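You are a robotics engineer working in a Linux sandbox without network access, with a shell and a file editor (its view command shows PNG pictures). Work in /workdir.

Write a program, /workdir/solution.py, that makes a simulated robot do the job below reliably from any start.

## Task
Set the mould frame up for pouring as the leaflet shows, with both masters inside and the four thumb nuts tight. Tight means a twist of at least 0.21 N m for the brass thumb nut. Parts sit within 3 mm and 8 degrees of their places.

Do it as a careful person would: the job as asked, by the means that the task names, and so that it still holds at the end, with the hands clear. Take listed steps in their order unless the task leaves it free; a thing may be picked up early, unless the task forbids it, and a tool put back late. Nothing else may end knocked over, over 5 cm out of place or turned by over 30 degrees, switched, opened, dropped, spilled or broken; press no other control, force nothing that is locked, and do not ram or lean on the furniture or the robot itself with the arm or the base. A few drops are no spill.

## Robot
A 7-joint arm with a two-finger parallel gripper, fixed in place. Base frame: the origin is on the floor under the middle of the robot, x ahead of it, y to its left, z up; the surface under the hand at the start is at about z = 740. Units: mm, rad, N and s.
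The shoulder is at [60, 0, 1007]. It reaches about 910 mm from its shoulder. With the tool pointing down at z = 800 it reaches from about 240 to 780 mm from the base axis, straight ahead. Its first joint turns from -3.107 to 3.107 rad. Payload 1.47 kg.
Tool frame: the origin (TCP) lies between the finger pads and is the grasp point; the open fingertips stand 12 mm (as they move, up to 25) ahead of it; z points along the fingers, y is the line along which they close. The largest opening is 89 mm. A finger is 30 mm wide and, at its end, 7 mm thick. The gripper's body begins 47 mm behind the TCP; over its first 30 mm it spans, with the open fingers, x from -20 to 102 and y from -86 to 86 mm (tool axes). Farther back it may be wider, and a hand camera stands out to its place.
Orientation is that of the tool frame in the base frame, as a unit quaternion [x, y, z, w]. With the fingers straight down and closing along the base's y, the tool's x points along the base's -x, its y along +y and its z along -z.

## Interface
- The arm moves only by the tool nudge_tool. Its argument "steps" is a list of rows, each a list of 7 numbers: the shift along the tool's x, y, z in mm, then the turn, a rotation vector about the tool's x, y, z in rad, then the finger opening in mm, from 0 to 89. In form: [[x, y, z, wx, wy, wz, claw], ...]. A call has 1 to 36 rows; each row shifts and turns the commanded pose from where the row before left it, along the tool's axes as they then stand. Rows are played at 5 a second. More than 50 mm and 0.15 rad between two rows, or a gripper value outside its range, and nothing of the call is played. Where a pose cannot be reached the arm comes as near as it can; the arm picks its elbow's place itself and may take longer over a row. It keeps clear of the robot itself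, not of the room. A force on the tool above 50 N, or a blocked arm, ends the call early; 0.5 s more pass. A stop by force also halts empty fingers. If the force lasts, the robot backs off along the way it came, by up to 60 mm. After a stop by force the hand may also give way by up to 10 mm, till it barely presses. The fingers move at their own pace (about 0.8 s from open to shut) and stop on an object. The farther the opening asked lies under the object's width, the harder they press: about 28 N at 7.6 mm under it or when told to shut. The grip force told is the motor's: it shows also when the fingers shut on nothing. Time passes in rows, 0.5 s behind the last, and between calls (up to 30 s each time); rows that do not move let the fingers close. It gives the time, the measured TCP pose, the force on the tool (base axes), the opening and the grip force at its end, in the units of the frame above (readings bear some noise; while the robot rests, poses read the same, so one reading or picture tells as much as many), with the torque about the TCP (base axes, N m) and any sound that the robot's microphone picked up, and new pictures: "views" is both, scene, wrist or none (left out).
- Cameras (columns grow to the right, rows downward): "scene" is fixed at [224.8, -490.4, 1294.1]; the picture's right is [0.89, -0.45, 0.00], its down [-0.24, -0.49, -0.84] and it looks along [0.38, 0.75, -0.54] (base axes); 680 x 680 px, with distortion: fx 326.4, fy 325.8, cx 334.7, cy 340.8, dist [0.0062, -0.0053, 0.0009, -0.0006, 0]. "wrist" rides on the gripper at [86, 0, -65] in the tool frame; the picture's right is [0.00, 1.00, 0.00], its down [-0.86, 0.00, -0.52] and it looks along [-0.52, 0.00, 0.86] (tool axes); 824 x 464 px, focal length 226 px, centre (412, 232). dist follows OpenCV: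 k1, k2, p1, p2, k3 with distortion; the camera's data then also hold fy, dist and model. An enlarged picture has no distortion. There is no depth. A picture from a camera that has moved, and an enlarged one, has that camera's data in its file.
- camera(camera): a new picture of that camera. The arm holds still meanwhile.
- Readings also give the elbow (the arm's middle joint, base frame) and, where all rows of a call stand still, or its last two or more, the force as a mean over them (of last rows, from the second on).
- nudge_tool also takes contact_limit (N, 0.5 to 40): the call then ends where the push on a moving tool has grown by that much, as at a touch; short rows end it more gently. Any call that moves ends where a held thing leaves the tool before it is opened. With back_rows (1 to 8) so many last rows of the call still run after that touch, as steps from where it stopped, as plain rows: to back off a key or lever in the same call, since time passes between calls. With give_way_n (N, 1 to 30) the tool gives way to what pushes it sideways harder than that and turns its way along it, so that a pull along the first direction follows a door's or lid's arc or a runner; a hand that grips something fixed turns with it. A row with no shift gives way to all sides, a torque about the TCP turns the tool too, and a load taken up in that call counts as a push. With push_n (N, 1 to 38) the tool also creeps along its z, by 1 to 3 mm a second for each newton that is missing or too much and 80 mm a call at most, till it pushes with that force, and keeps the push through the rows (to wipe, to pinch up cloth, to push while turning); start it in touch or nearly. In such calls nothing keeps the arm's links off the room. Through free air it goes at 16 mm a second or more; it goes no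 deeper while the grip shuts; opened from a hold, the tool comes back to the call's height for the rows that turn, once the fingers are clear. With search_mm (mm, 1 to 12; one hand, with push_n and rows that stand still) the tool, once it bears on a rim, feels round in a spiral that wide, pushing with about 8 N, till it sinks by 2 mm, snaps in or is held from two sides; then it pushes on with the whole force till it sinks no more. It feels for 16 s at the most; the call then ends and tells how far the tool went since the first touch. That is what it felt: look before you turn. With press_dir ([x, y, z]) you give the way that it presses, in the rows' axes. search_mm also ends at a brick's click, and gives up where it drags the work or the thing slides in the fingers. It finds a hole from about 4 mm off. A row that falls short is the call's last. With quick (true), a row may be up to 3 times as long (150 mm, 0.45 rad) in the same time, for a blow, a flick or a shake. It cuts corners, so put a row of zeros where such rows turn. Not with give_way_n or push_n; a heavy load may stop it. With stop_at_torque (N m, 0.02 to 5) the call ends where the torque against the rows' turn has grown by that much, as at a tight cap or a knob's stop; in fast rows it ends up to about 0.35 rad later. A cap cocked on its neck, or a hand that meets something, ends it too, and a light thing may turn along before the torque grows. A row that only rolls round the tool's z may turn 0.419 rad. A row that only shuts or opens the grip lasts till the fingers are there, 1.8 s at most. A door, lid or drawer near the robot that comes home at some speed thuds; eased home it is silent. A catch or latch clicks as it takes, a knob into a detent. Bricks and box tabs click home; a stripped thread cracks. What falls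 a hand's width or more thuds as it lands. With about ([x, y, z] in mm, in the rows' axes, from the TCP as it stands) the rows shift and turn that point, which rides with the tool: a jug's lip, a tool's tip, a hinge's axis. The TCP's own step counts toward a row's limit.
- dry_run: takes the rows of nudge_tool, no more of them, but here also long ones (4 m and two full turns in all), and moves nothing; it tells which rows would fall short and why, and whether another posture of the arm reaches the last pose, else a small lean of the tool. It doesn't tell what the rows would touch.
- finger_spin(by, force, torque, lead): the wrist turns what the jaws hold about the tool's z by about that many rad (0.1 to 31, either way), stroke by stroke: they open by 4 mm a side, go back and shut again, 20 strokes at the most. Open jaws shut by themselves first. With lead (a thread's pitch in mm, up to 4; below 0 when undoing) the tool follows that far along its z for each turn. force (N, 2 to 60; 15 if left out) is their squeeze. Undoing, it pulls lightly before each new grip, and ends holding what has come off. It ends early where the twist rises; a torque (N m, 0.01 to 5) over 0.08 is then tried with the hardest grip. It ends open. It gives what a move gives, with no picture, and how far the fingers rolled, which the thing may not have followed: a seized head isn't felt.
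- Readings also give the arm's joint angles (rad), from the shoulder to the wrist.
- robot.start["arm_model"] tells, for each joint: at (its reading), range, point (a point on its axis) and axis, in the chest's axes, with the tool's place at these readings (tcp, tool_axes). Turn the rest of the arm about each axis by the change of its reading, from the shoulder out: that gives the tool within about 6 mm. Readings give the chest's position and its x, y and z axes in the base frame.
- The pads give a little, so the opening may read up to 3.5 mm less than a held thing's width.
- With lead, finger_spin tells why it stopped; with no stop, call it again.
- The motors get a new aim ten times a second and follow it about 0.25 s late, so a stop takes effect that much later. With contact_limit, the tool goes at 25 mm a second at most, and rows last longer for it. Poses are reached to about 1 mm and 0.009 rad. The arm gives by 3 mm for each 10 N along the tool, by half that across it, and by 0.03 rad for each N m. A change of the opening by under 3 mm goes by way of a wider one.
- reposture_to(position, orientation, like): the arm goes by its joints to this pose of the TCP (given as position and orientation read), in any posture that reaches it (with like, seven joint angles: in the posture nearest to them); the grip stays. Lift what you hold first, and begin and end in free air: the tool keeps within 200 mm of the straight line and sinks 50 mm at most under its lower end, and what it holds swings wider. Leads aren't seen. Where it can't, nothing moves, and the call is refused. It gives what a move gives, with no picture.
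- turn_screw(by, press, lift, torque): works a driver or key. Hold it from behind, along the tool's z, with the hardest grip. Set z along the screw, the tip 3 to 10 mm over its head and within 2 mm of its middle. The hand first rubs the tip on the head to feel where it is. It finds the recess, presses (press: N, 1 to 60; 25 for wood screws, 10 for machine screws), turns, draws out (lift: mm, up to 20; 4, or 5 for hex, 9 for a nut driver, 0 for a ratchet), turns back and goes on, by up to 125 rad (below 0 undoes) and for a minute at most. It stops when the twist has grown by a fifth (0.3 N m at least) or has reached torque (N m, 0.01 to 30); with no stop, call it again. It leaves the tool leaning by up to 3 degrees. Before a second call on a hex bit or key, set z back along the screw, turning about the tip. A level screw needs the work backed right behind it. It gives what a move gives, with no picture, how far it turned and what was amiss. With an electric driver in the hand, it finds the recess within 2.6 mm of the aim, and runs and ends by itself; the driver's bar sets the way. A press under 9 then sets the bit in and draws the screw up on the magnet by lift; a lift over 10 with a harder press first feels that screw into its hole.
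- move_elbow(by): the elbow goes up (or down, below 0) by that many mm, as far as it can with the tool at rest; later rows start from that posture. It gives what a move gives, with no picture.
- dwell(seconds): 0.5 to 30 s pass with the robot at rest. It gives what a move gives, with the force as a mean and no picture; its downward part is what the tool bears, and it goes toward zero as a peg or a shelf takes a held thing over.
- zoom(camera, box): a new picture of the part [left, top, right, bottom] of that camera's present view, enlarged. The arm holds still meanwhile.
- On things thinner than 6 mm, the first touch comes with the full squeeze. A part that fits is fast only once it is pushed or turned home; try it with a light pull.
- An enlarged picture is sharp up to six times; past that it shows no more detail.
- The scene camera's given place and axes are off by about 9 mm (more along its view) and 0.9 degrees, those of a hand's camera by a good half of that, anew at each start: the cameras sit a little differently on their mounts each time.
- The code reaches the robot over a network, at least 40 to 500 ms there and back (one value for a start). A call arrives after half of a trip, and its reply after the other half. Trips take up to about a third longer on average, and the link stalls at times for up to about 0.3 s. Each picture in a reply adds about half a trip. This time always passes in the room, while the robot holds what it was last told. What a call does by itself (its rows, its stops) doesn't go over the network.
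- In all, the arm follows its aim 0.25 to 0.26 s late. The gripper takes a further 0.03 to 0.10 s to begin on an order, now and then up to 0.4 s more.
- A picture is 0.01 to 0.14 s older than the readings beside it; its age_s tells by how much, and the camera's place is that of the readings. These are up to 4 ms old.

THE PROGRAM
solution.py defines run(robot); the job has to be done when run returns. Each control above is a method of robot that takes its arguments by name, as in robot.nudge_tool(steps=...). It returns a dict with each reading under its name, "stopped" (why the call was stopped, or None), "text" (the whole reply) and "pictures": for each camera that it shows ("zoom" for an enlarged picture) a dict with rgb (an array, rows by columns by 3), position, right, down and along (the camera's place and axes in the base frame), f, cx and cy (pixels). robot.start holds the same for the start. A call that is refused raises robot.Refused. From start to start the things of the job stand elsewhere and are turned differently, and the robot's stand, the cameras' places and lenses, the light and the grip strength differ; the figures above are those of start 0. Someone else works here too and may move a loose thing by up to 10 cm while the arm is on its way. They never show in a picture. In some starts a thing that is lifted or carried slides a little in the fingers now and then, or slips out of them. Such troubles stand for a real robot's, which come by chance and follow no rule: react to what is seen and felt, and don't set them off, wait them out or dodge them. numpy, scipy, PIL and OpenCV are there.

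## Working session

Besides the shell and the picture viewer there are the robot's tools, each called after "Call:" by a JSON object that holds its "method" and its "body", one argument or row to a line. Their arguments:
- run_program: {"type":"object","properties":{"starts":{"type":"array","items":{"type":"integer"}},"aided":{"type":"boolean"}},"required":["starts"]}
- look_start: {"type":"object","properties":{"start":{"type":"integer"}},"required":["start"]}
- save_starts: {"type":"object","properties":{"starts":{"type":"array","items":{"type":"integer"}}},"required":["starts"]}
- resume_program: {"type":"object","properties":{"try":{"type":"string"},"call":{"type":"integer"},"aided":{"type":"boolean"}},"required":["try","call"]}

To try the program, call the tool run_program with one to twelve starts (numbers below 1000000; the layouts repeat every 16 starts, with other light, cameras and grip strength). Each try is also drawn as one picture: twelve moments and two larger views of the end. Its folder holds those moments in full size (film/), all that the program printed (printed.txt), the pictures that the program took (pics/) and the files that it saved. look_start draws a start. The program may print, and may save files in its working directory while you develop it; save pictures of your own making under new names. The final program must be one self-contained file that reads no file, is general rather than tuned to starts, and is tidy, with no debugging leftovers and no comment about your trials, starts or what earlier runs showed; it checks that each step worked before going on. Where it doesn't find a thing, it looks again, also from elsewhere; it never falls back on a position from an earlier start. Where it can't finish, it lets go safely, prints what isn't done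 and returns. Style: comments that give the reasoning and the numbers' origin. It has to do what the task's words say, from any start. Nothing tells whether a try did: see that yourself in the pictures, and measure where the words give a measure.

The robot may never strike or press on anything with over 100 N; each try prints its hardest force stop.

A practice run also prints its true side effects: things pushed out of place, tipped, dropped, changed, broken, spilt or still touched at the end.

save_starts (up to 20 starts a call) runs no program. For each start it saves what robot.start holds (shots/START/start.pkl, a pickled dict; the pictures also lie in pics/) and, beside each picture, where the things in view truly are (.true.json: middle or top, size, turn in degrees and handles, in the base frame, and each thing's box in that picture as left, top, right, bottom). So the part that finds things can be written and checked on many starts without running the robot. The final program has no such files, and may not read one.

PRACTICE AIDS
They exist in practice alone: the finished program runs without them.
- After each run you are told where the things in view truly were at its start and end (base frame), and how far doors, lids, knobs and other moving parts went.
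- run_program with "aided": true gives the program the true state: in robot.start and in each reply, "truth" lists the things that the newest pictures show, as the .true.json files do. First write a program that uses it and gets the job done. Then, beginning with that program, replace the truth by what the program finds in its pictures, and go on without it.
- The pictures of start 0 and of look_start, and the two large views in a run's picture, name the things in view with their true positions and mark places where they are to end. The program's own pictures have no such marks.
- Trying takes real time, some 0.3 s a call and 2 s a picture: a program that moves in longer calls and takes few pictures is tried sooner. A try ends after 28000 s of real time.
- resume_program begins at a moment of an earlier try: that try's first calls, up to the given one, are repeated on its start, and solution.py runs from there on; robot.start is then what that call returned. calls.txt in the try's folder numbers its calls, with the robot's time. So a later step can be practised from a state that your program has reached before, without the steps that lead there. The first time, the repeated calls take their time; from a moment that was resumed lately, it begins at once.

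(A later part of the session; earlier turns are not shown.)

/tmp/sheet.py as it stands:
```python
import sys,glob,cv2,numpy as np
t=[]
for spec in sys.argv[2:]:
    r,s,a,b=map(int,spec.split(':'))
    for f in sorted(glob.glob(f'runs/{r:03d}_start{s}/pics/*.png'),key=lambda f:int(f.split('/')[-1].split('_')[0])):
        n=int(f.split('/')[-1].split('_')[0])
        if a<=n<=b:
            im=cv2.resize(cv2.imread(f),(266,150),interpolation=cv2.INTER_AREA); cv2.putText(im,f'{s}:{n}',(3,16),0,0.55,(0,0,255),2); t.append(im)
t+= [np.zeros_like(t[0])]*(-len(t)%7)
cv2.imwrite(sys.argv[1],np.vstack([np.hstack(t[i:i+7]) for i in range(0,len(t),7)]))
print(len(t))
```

View /tmp/s1.png

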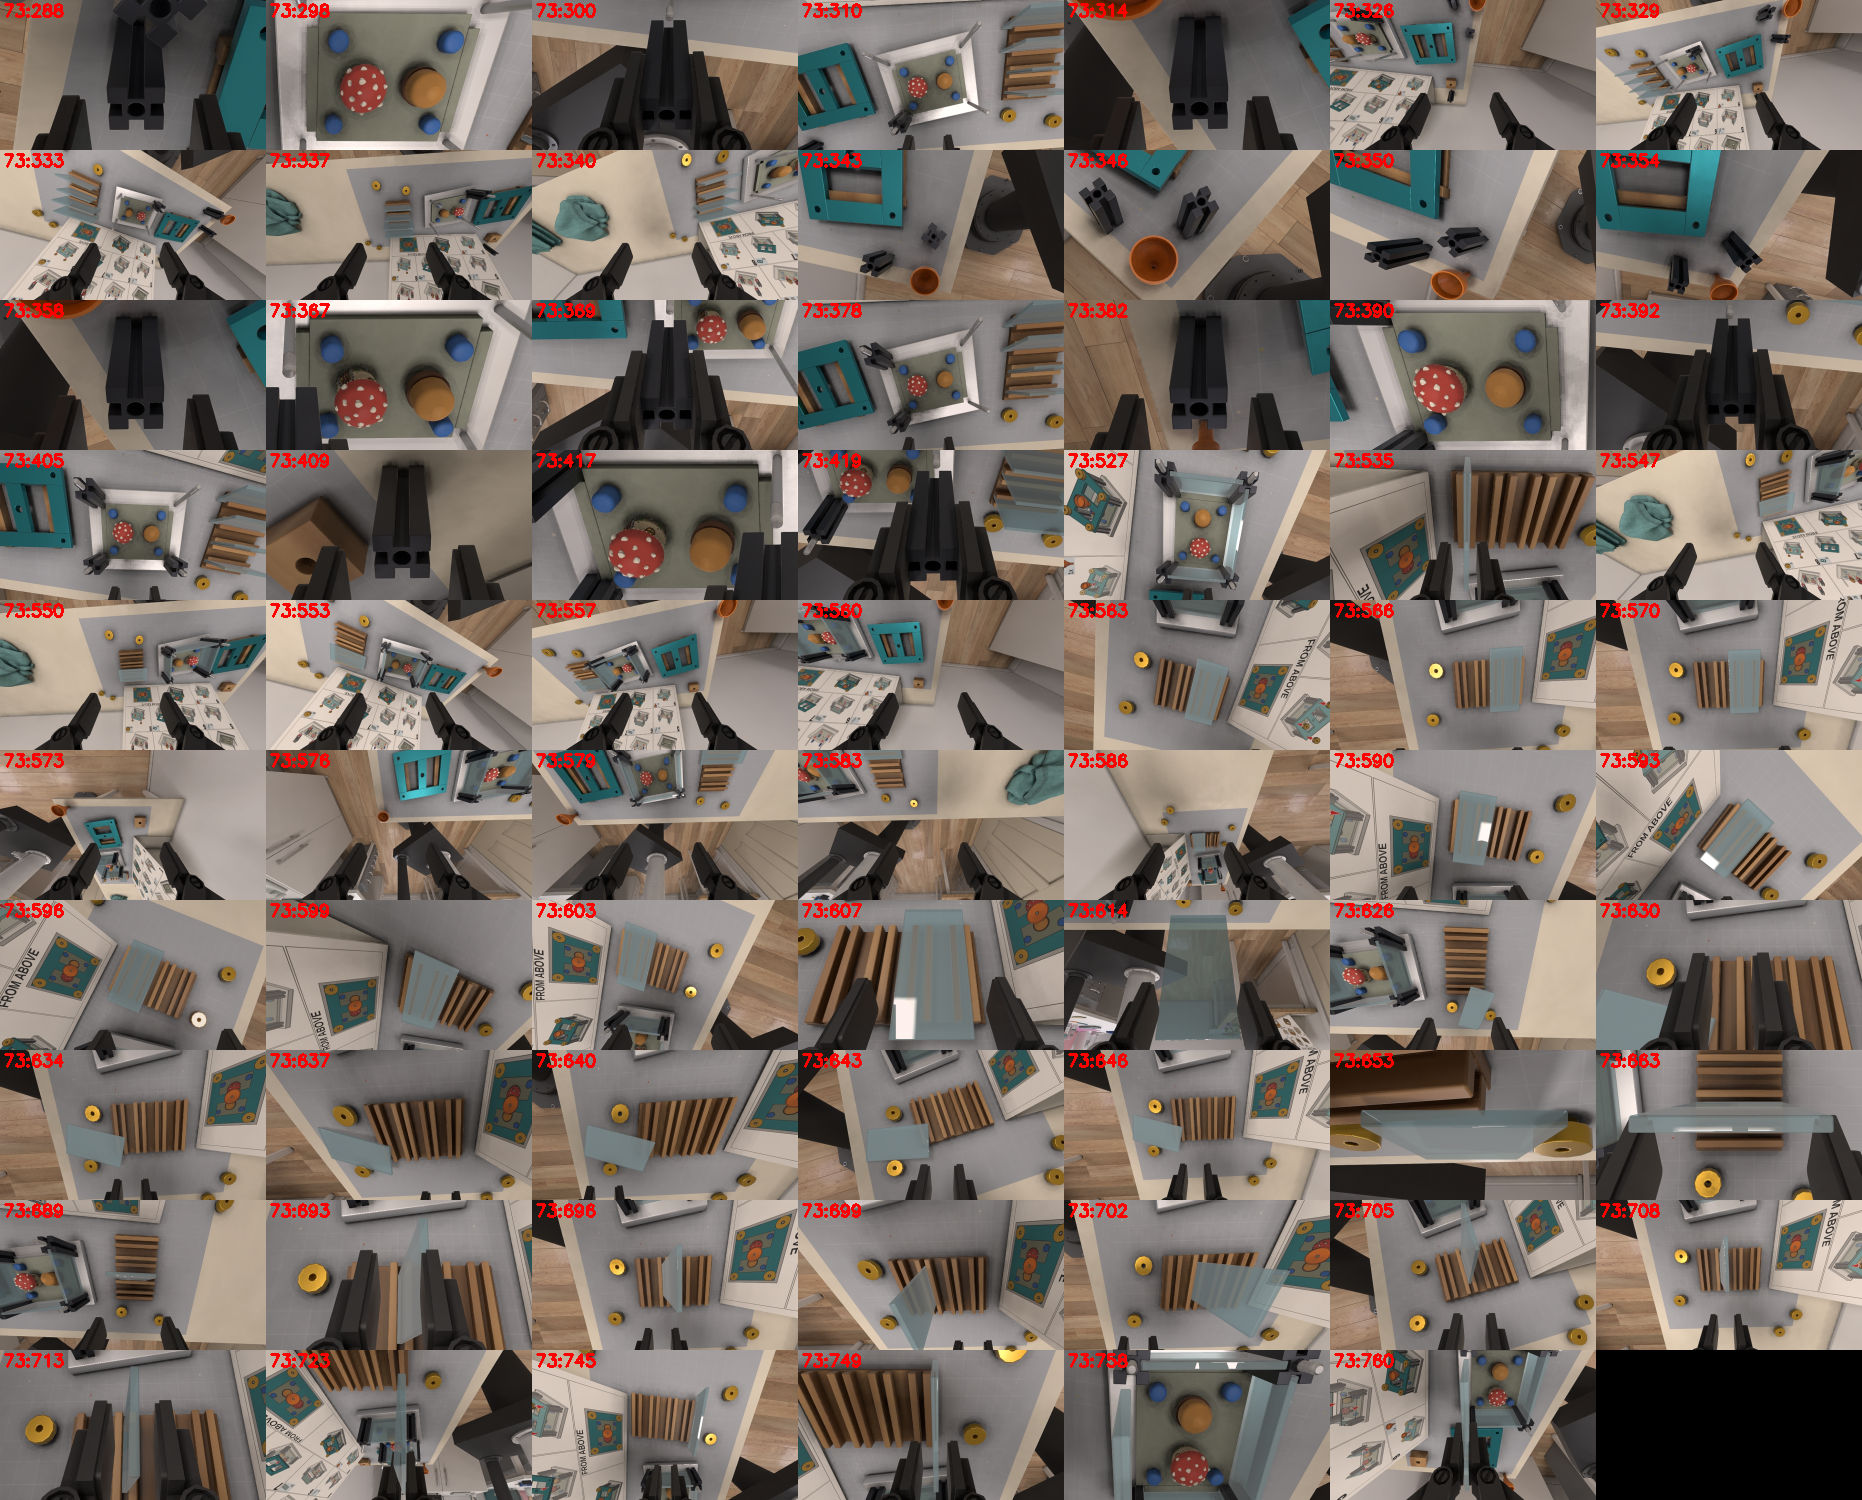

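View /tmp/s2.png

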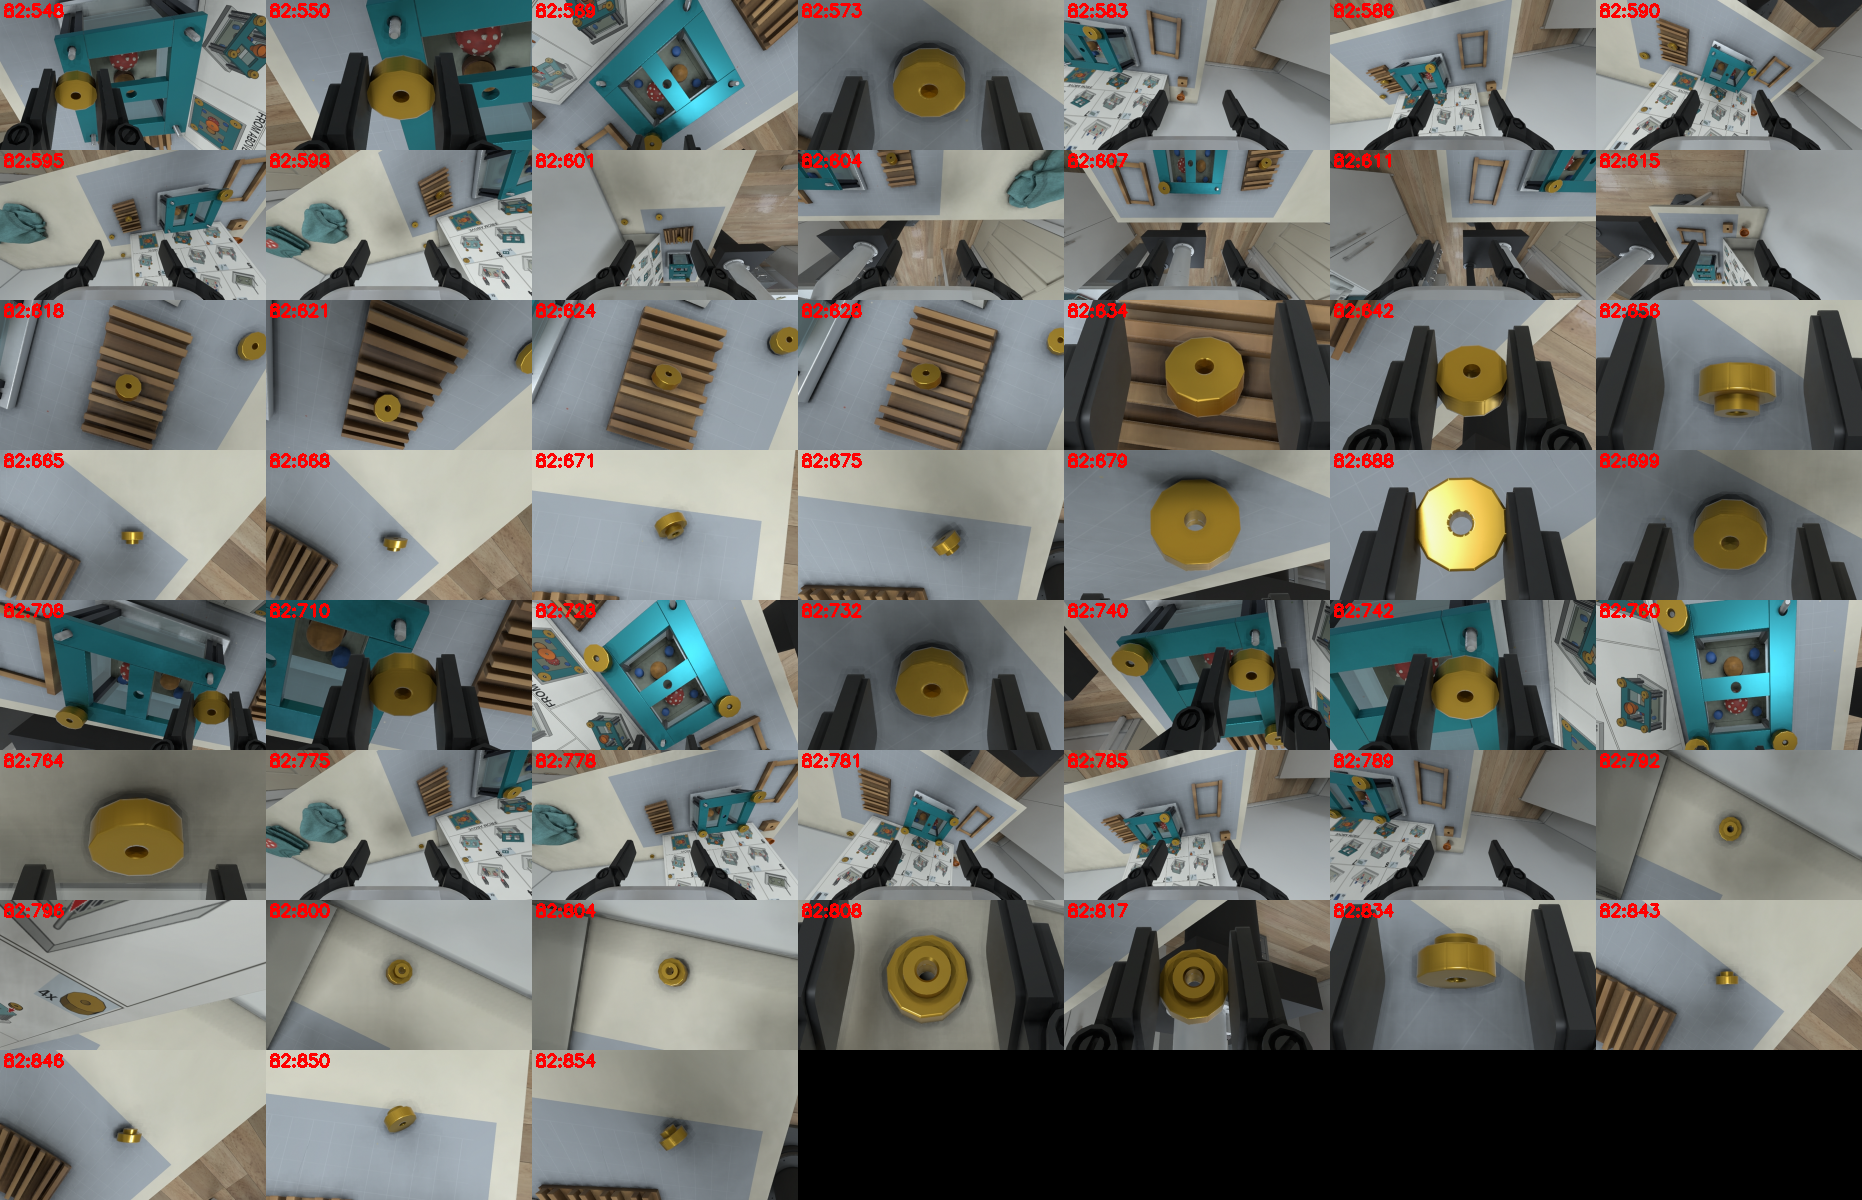

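View /tmp/s3.png

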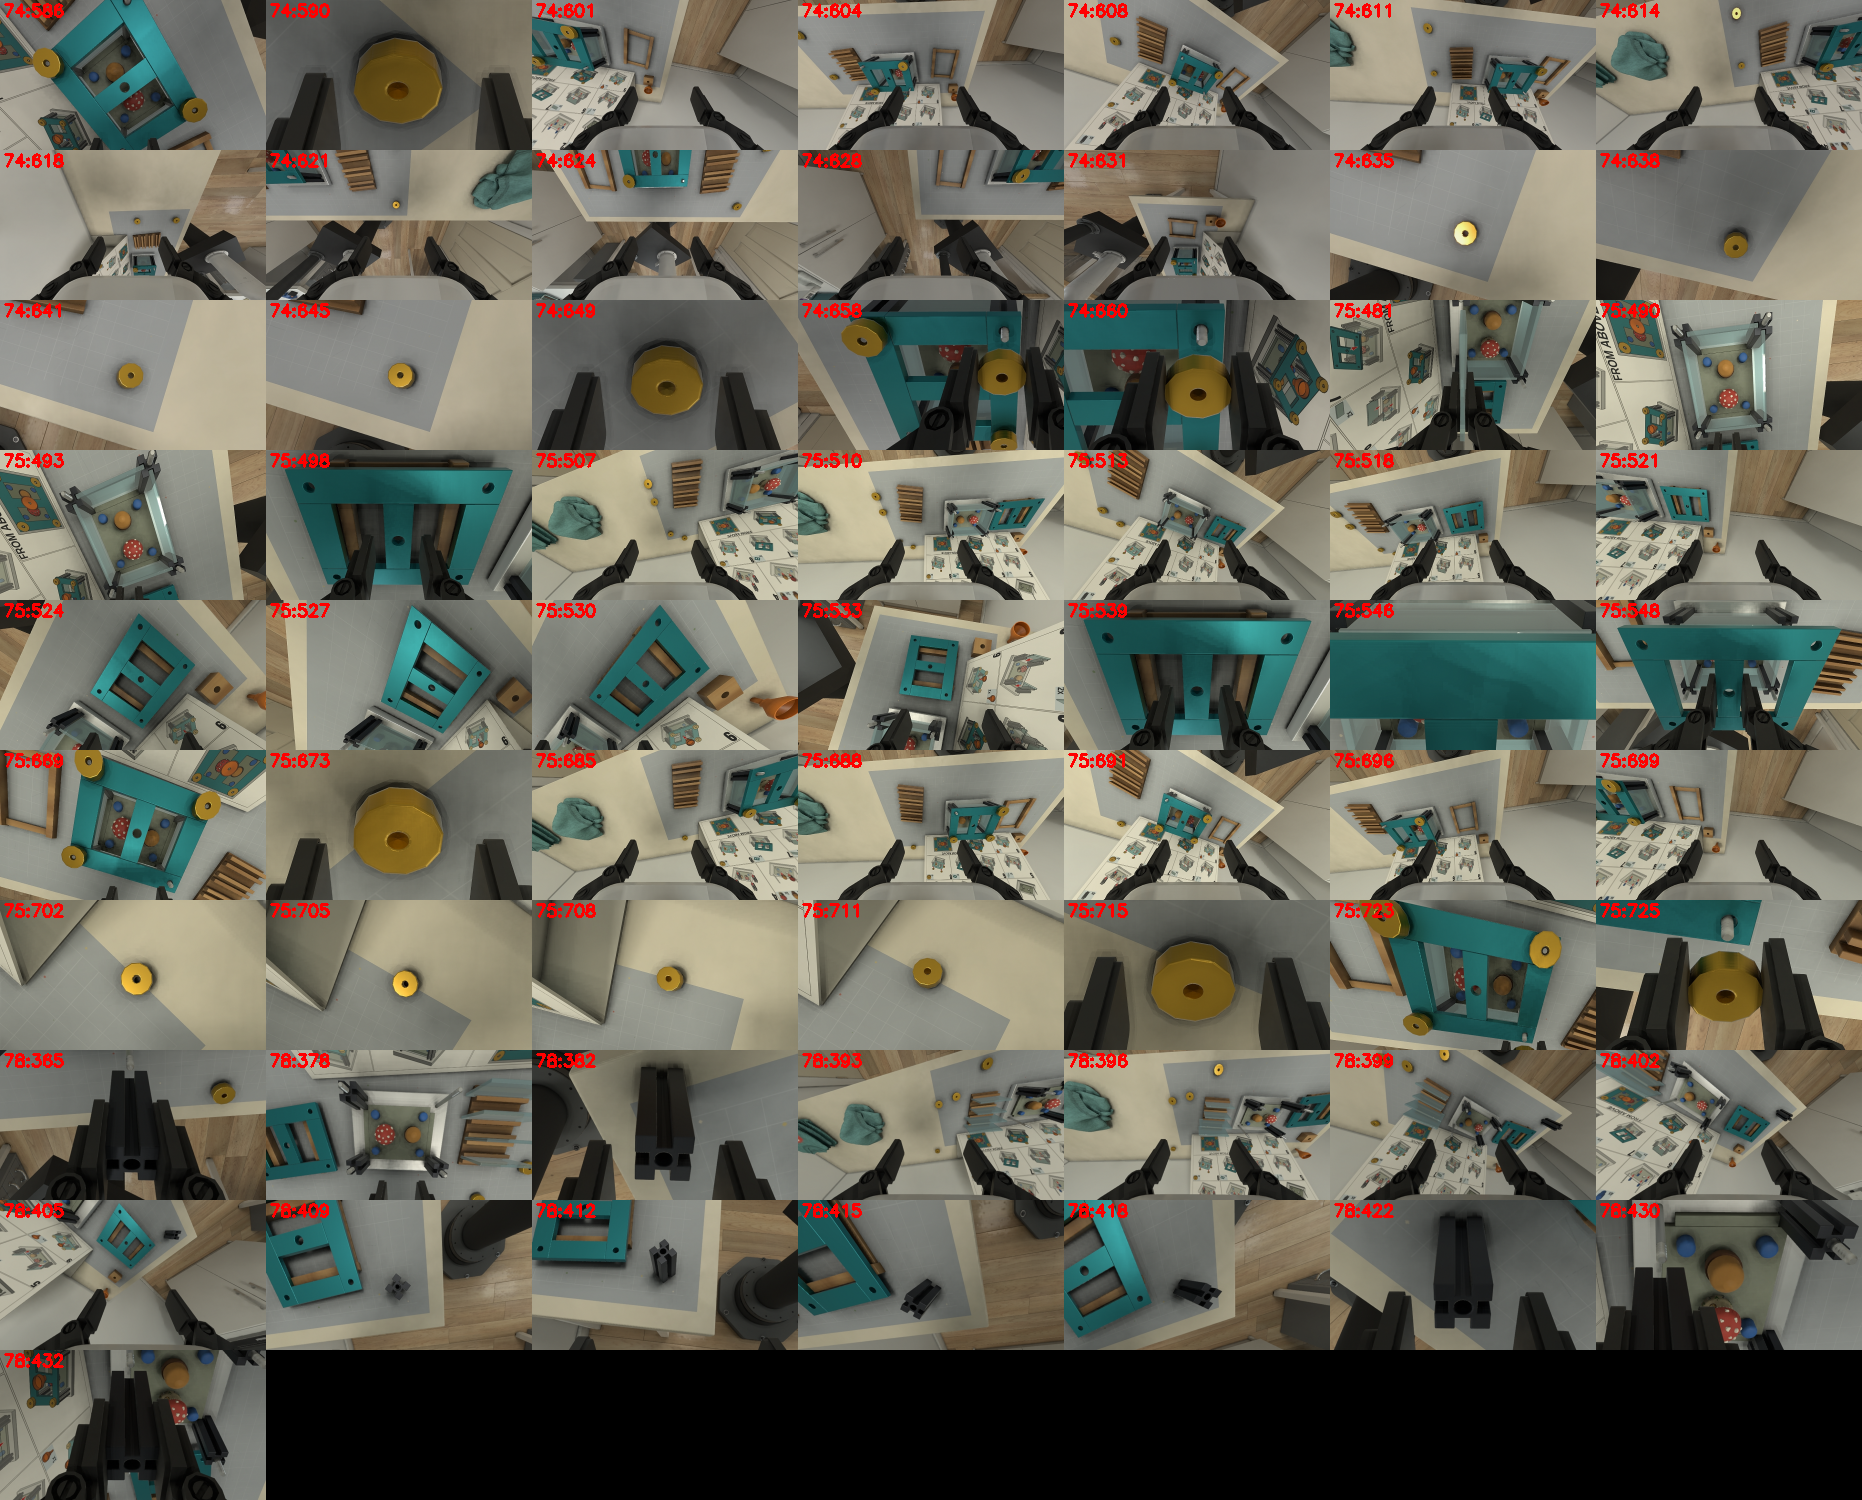

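```bash
cd /workdir; cmp solution.py runs/053_start83/solution.py && echo same; grep -nEi "\b(trial|run [0-9]|start [0-9]|earlier run|debug|todo)" solution.py; grep -n "print(" solution.py; sed -n '2185,2413p' solution.py
```

```text
same
2411:            print(f"Stopped: {trouble}.")
2413:    print("Not fitted: " + ", ".join(left) + "." if left else "The mould frame is set up for pouring.")
            self.start_nut(goal)
            seat.felt_home, seat.rolled, bench.load = False, 0.0, None
        else:  # one that slipped out just now may well have dropped into place
            self.find_hole(goal, seat.depth)
            seat.felt_home = self.push_home(goal)
            self.let_go()
        seat.part, seat.tool, load.pose = load, bench.base.pose.inv() @ goal, bench.base.pose @ spot
        bench.fitted.append(load)

    def foot(self, goal):
        """The point, in the tool frame, on which the part in the fingers stands when the tool is at this goal."""
        load, up = self.bench.load, goal.R[2]
        return load.middle + up * ((load.skin - load.middle) @ up).min()

    def short_of(self, goal):
        """Where the foot of the part in the fingers is, from where the goal puts it."""
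        return self.arm.tool(self.foot(goal)) - goal(self.foot(goal))

    def sidestep(self, goal, k, spacing=0.33):
        """Slides the part, under a light push, to the k-th point of a spiral that covers the ground evenly.

        The base is loose and slides at 3 to 5 N, so the robot's own search, which pushes with 8 N, would drag it.
        """
        tool = self.arm.tool
        shift = (level(2.4 * k) * spacing * np.sqrt(k) - self.short_of(goal)) * (1, 1, 0)
        self.arm.press([tool.shifted(shift * s) for s in (0.35, 0.7, 1)], 2.5)

    def ease(self):
        """Pushes lightly and gives way sideways, so that a chamfer can lead the part in."""
        self.arm.press([self.arm.tool] * 8, 4, give_way_n=1)

    def touch_down(self, goal, rim):
        """Lowers the part till it lands on the rim of its place, rim mm over the goal, or has just passed that."""
        arm = self.arm
        if self.bench.holds() and not arm.move(goal.shifted(Z * (rim + 3)), 3, contact_limit=4):
            arm.settle(goal.shifted(Z * (rim + 3)), 0.5, 1, 0.007, 3, point=self.foot(goal))
            arm.move(arm.tool.shifted(-7 * Z), 1.2, contact_limit=3)

    def find_hole(self, goal, rim, within=1.8):
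        """Feels round on the rim till the part sinks in; in the mould, the aim is off by half that far at most."""
        for k in range(30):
            if self.short_of(goal)[2] < rim - 1.7 or not self.bench.holds():
                return
            self.sidestep(goal, k, within / np.sqrt(30))
        raise Trouble(f"the {self.bench.load.kind.name} finds no way into its place")

    def push_home(self, goal):
        """Pushes the part down, working it loose where it catches; tells if it got all the way.

        One that has slid in the fingers is home sooner, so a no still has to be checked.
        """
        arm = self.arm
        for k in range(9):
            if not self.bench.holds():
                break
            if k > 1 and k % 2:
                self.sidestep(goal, k - 3)
            elif k > 1:
                self.ease()
            height = self.short_of(goal)[2]
            arm.move(arm.tool.shifted(-Z * (height - 0.2)), 4 if height > 12 else 1.5, contact_limit=8)
            if self.short_of(goal)[2] < 1 + 0.1 * k:
                return self.bench.holds()
        return False

    def start_nut(self, goal):
        """Works the nut over the rod's chamfered tip; from there it slides down to the start of the thread."""
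        for k in range(0, 40, 3):
            self.bench.check_hold()
            self.ease()
            if self.short_of(goal)[2] < THREAD + 3.5:  # on the chamfer it stands 4.4 mm and more above the thread
                self.ease()
                self.bench.check_hold()
                if self.short_of(goal)[2] < THREAD - 2.5:  # it has gone down beside the rod
                    break
                return
            self.sidestep(goal, k)
        raise Trouble("the thumb nut has not gone on its rod")

    def adopt_nut(self, seat):
        """Takes a nut that has dropped right onto the start of its thread as placed; it may not come off again."""
        bench, place = self.bench, self.bench.base.pose @ seat.pose
        for nut in [thing for thing in bench.loose if thing.kind is NUT and thing.pose.lean < 0.2]:
            if (abs(nut.pose.p - place(Z * THREAD)) < 3.5).all():
                tool = Pose(place(Z * (NUT.tips + tip_reach(NUT.width))), tool_axes(bearing(place.p) + 0.9))
                seat.part, seat.tool, nut.pose = nut, bench.base.pose.inv() @ tool, place
                seat.felt_home, seat.rolled = False, 0.0
                bench.loose.remove(nut)
                bench.fitted.append(nut)

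    def tighten(self, seat):
        """Spins the nut down its thread till the twist is reached.

        That takes three calls. More mean that the pads slide on it; then a little less twist is asked for.
        """
        arm, bench = self.arm, self.bench
        if norm(arm.tool.p - bench.base.pose(seat.tool.p)) > 15:
            bench.travel(Hand(NUT.width + 12).raised(bench.base.pose @ seat.tool), NUT.width + 12)
            bench.check_base()
            arm.move((bench.base.pose @ seat.tool).shifted(Z * self.thread_left(seat)), 4, contact_limit=4)
        for torque in (TIGHT,) * 4 + (TIGHT - 0.05,) * 2:
            why = arm.call("finger_spin", by=31, lead=PITCH, torque=torque)
            arm.claw = arm.width
            seat.rolled += arm.reply["fingers rolled"]
            if why and "torque asked" in why:
                seat.felt_home = self.thread_left(seat) < 1
                return
            height = bench.base.pose(seat.tool.p)[2] + self.thread_left(seat)
            arm.move(Pose(np.r_[arm.tool.p[:2], height], tool_axes(arm.tool.yaw)))
            arm.unwind(-1, -0.7)
            arm.lift_elbow()
        raise Trouble("the thumb nut does not come tight")

    @staticmethod
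    def thread_left(seat):
        return max(0, THREAD - PITCH * seat.rolled / (2 * np.pi))

    def feel_top(self, part):
        """Presses lightly on a fitted part with the fingertips; tells how much higher it stands than it should."""
        arm, kind, hand = self.arm, part.kind, Hand(part.kind.straddle)
        top = part.pose(Z * (kind.height + tip_reach(kind.straddle)))
        tool, _ = self.bench.obstacles(part).best_of(
            [(Pose(top, tool_axes(part.pose.yaw + kind.across + yaw)), 0) for yaw in kind.turns()], hand)
        if tool is None:
            raise Trouble(f"the hand has no room to feel the {kind.name}")
        self.bench.travel(hand.raised(tool, CRUISE + 20), kind.straddle)
        if not arm.move(tool.shifted(Z * 6), 4, contact_limit=4):
            arm.move(tool.shifted(-Z * 5), 1.2, contact_limit=4)
        return arm.tool.p[2] - top[2]

    def check_seated(self, seat):
        """Looks, and in doubt feels, whether the part is all the way down; if not, it is taken out again."""
        bench, part, kind = self.bench, seat.part, seat.kind
        view = bench.check_base(bench.look_down_on(bench.base.pose(Z * 50), 190, 85))
        cant = 0.02 * (kind is PLATE)
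        fit = bench.refit(part, (0.6, 0.6, 3 if seat.felt_home else 6, cant, cant, 0.02 * bool(kind.period)), view)
        seen = fit.quality > kind.good
        high = (fit.pose(kind.solid.corners) - part.pose(kind.solid.corners))[:, 2].max()
        # The picture tells the height of the plate's corners to 0.5 mm, but that of a small part only to 2 mm.
        if kind is PLATE:
            home = seen and high < 1.3
        elif out_of_its_hole(fit):  # one that has tipped may still feel just as high
            home = seen = False
        elif seen and seat.felt_home and high < 3.5:
            home = True
        else:
            high = self.feel_top(part) if seen or seat.felt_home else -np.inf
            home = abs(high) < 2
        if home:
            return
        if kind is not NUT:  # a nut that is tight too high up can't be pulled off
            seat.part = None
            bench.fitted.remove(part)
            if seen and high > 0:
                part.pose = upright(fit.pose.p, fit.pose.yaw) if kind is PLATE else part.pose.shifted(Z * high)
                part.stray = True
                bench.loose.append(part)
                self.pick(part)
        raise Trouble(f"the {kind.name} does not sit in its place")

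    def check_contents(self):
        """Looks whether a falling part has knocked a key or a master out of its hole, and if so puts that back."""
        bench = self.bench
        view = bench.check_base(bench.look_down_on(bench.base.pose(Z * 50), 190, 85))
        for seat in [seat for seat in self.seats if seat.kind in CONTENTS]:
            fit = bench.refit(seat.part, (0.6, 0.6, 0, 0, 0, 0), view)
            if out_of_its_hole(fit):
                bench.fitted.remove(seat.part)
                bench.last, seat.part, seat.done = seat.part.pose, None, False
                self.fill(seat)

    def recover(self, afresh):
        """After a trouble: a part that is still held gets another try, unless afresh; else all is looked for anew."""
        if afresh and self.bench.holds():
            self.set_down()
        if not self.bench.holds():
            if self.bench.load:
                self.let_go()
            self.bench.survey()

    def fill(self, seat, attempts=7):
        """Fetches, fits and checks one part. After a trouble, the next attempt goes on from what has been achieved."""
        for attempt in range(attempts):
            try:
                if attempt or not self.bench.loose:
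                    self.recover(afresh=attempt % 3 == 0)
                if seat.kind is NUT and not seat.part:
                    self.adopt_nut(seat)
                if not seat.part:
                    self.fetch(seat.kind)
                    self.place(seat)
                if seat.kind is NUT and not seat.felt_home:
                    self.tighten(seat)
                self.check_seated(seat)
                seat.done = True
                return
            except Trouble:
                if attempt == attempts - 1:
                    raise

    def work(self):
        if not any(self.bench.study_base(self.bench.find_base()) for _ in range(3)):
            raise Trouble("the camera could not be calibrated on the mould frame")
        for seat in self.seats:
            if seat.kind is PLATE:
                self.check_contents()
            self.fill(seat)

    def stand_clear(self):
        """Puts down what is still held, and lifts the hand well away from the mould."""
        bench = self.bench
        for clear_of in [None] + bench.rack_and_walls()[:1]:  # a wall that won't go into the rack goes on the table
            with contextlib.suppress(Trouble):
                if bench.holds():
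                    self.set_down(clear_of)
        if bench.leaflet:
            bench.rise()
            bench.park()


def run(robot):
    fitter = Fitter(robot)
    for phase in (fitter.work, fitter.stand_clear):
        try:
            phase()
        except Exception as trouble:  # whatever has gone wrong, the hand still has to let go and stand clear
            print(f"Stopped: {trouble}.")
    left = [seat.kind.name for seat in fitter.seats if not seat.done]
    print("Not fitted: " + ", ".join(left) + "." if left else "The mould frame is set up for pouring.")
```

```bash
cd /workdir; sed -i 's/(266,150)/(186,105)/; s/%7/%10/; s/i+7/i+10/; s/len(t),7/len(t),10/; s/0.55/0.45/' /tmp/sheet.py; python /tmp/sheet.py /tmp/s1.png 53:72:70:999; python /tmp/sheet.py /tmp/s2.png 53:80:75:999
```

```text
100
90
```

View /tmp/s1.png

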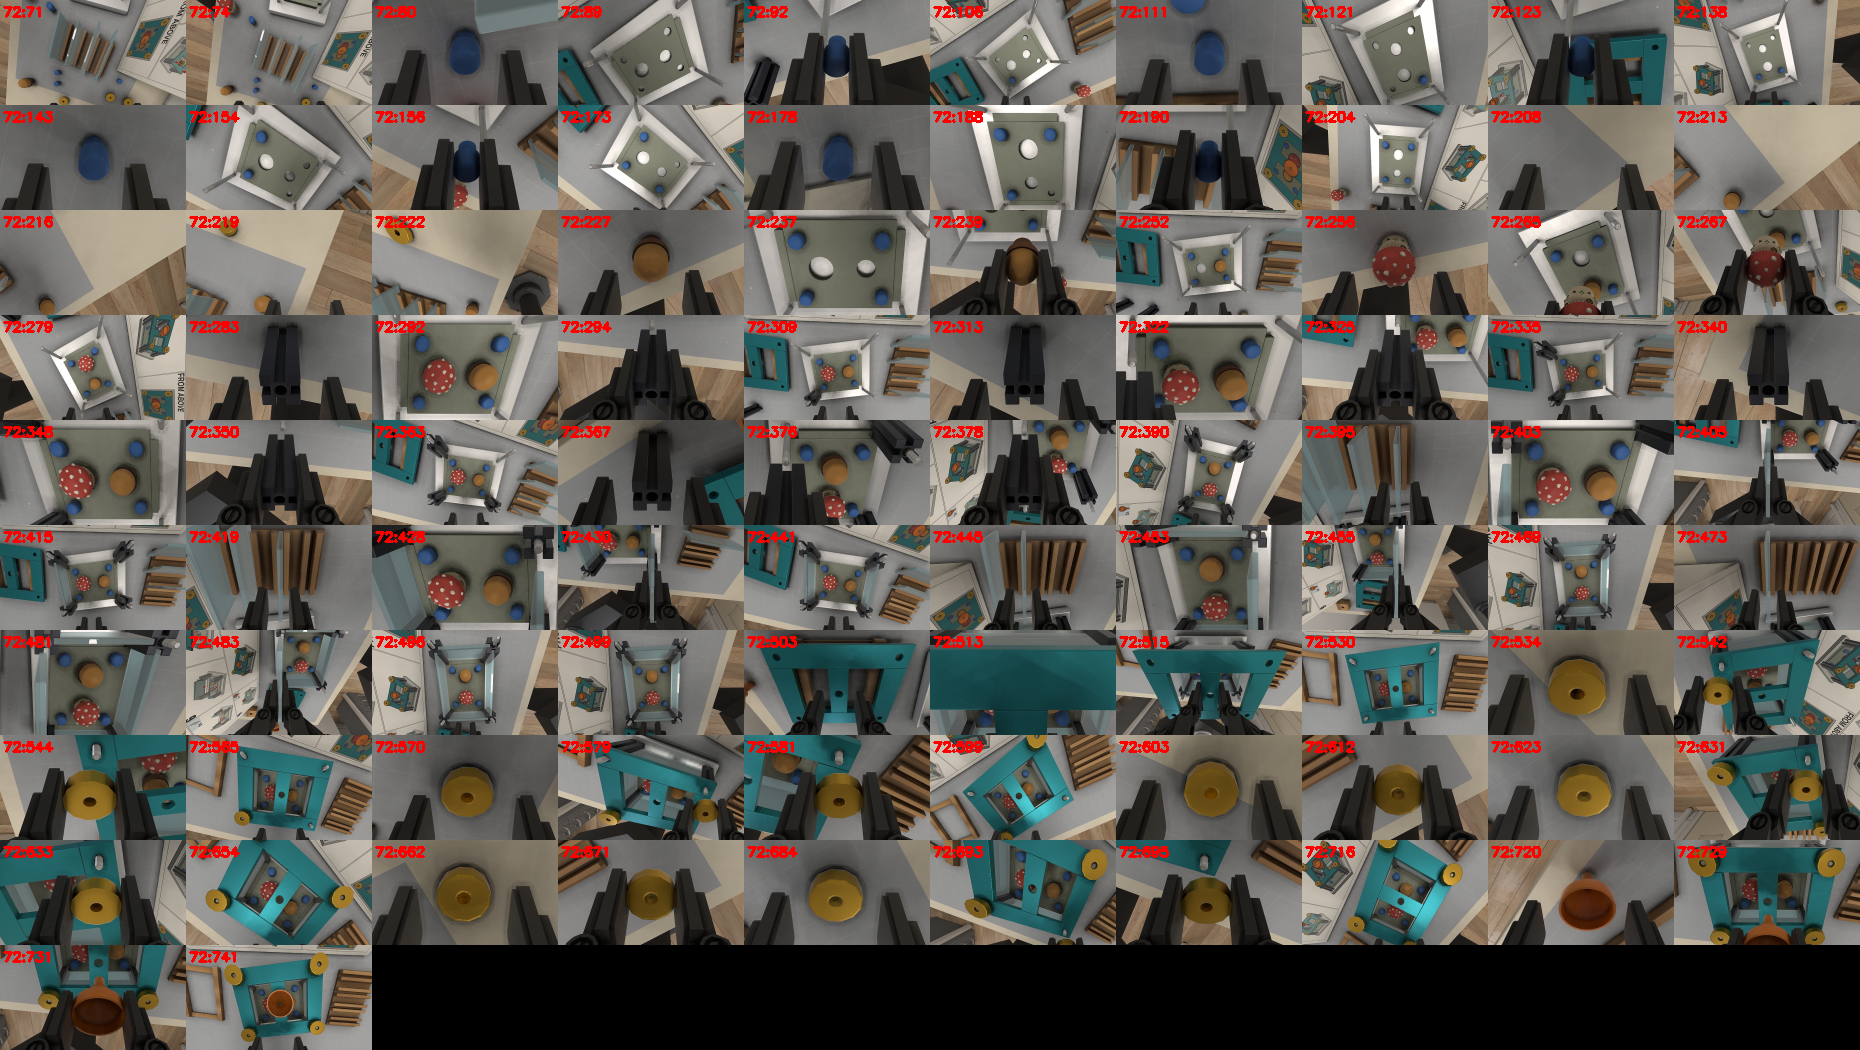

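View /tmp/s2.png

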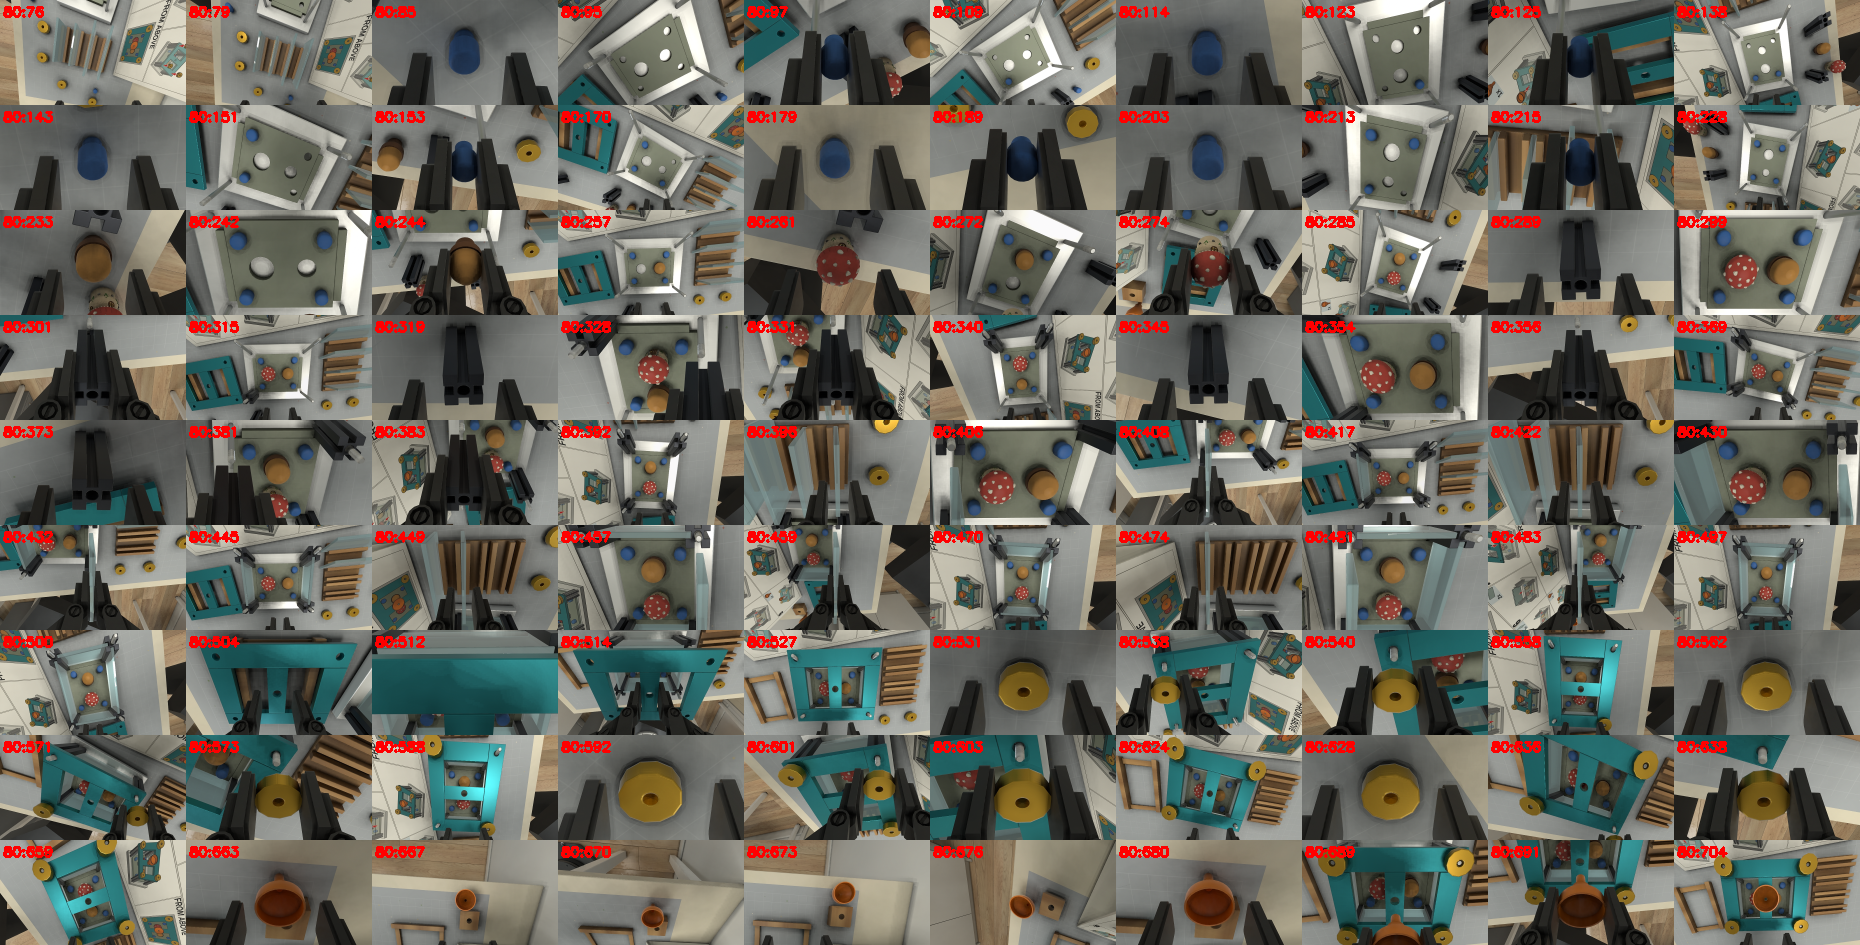

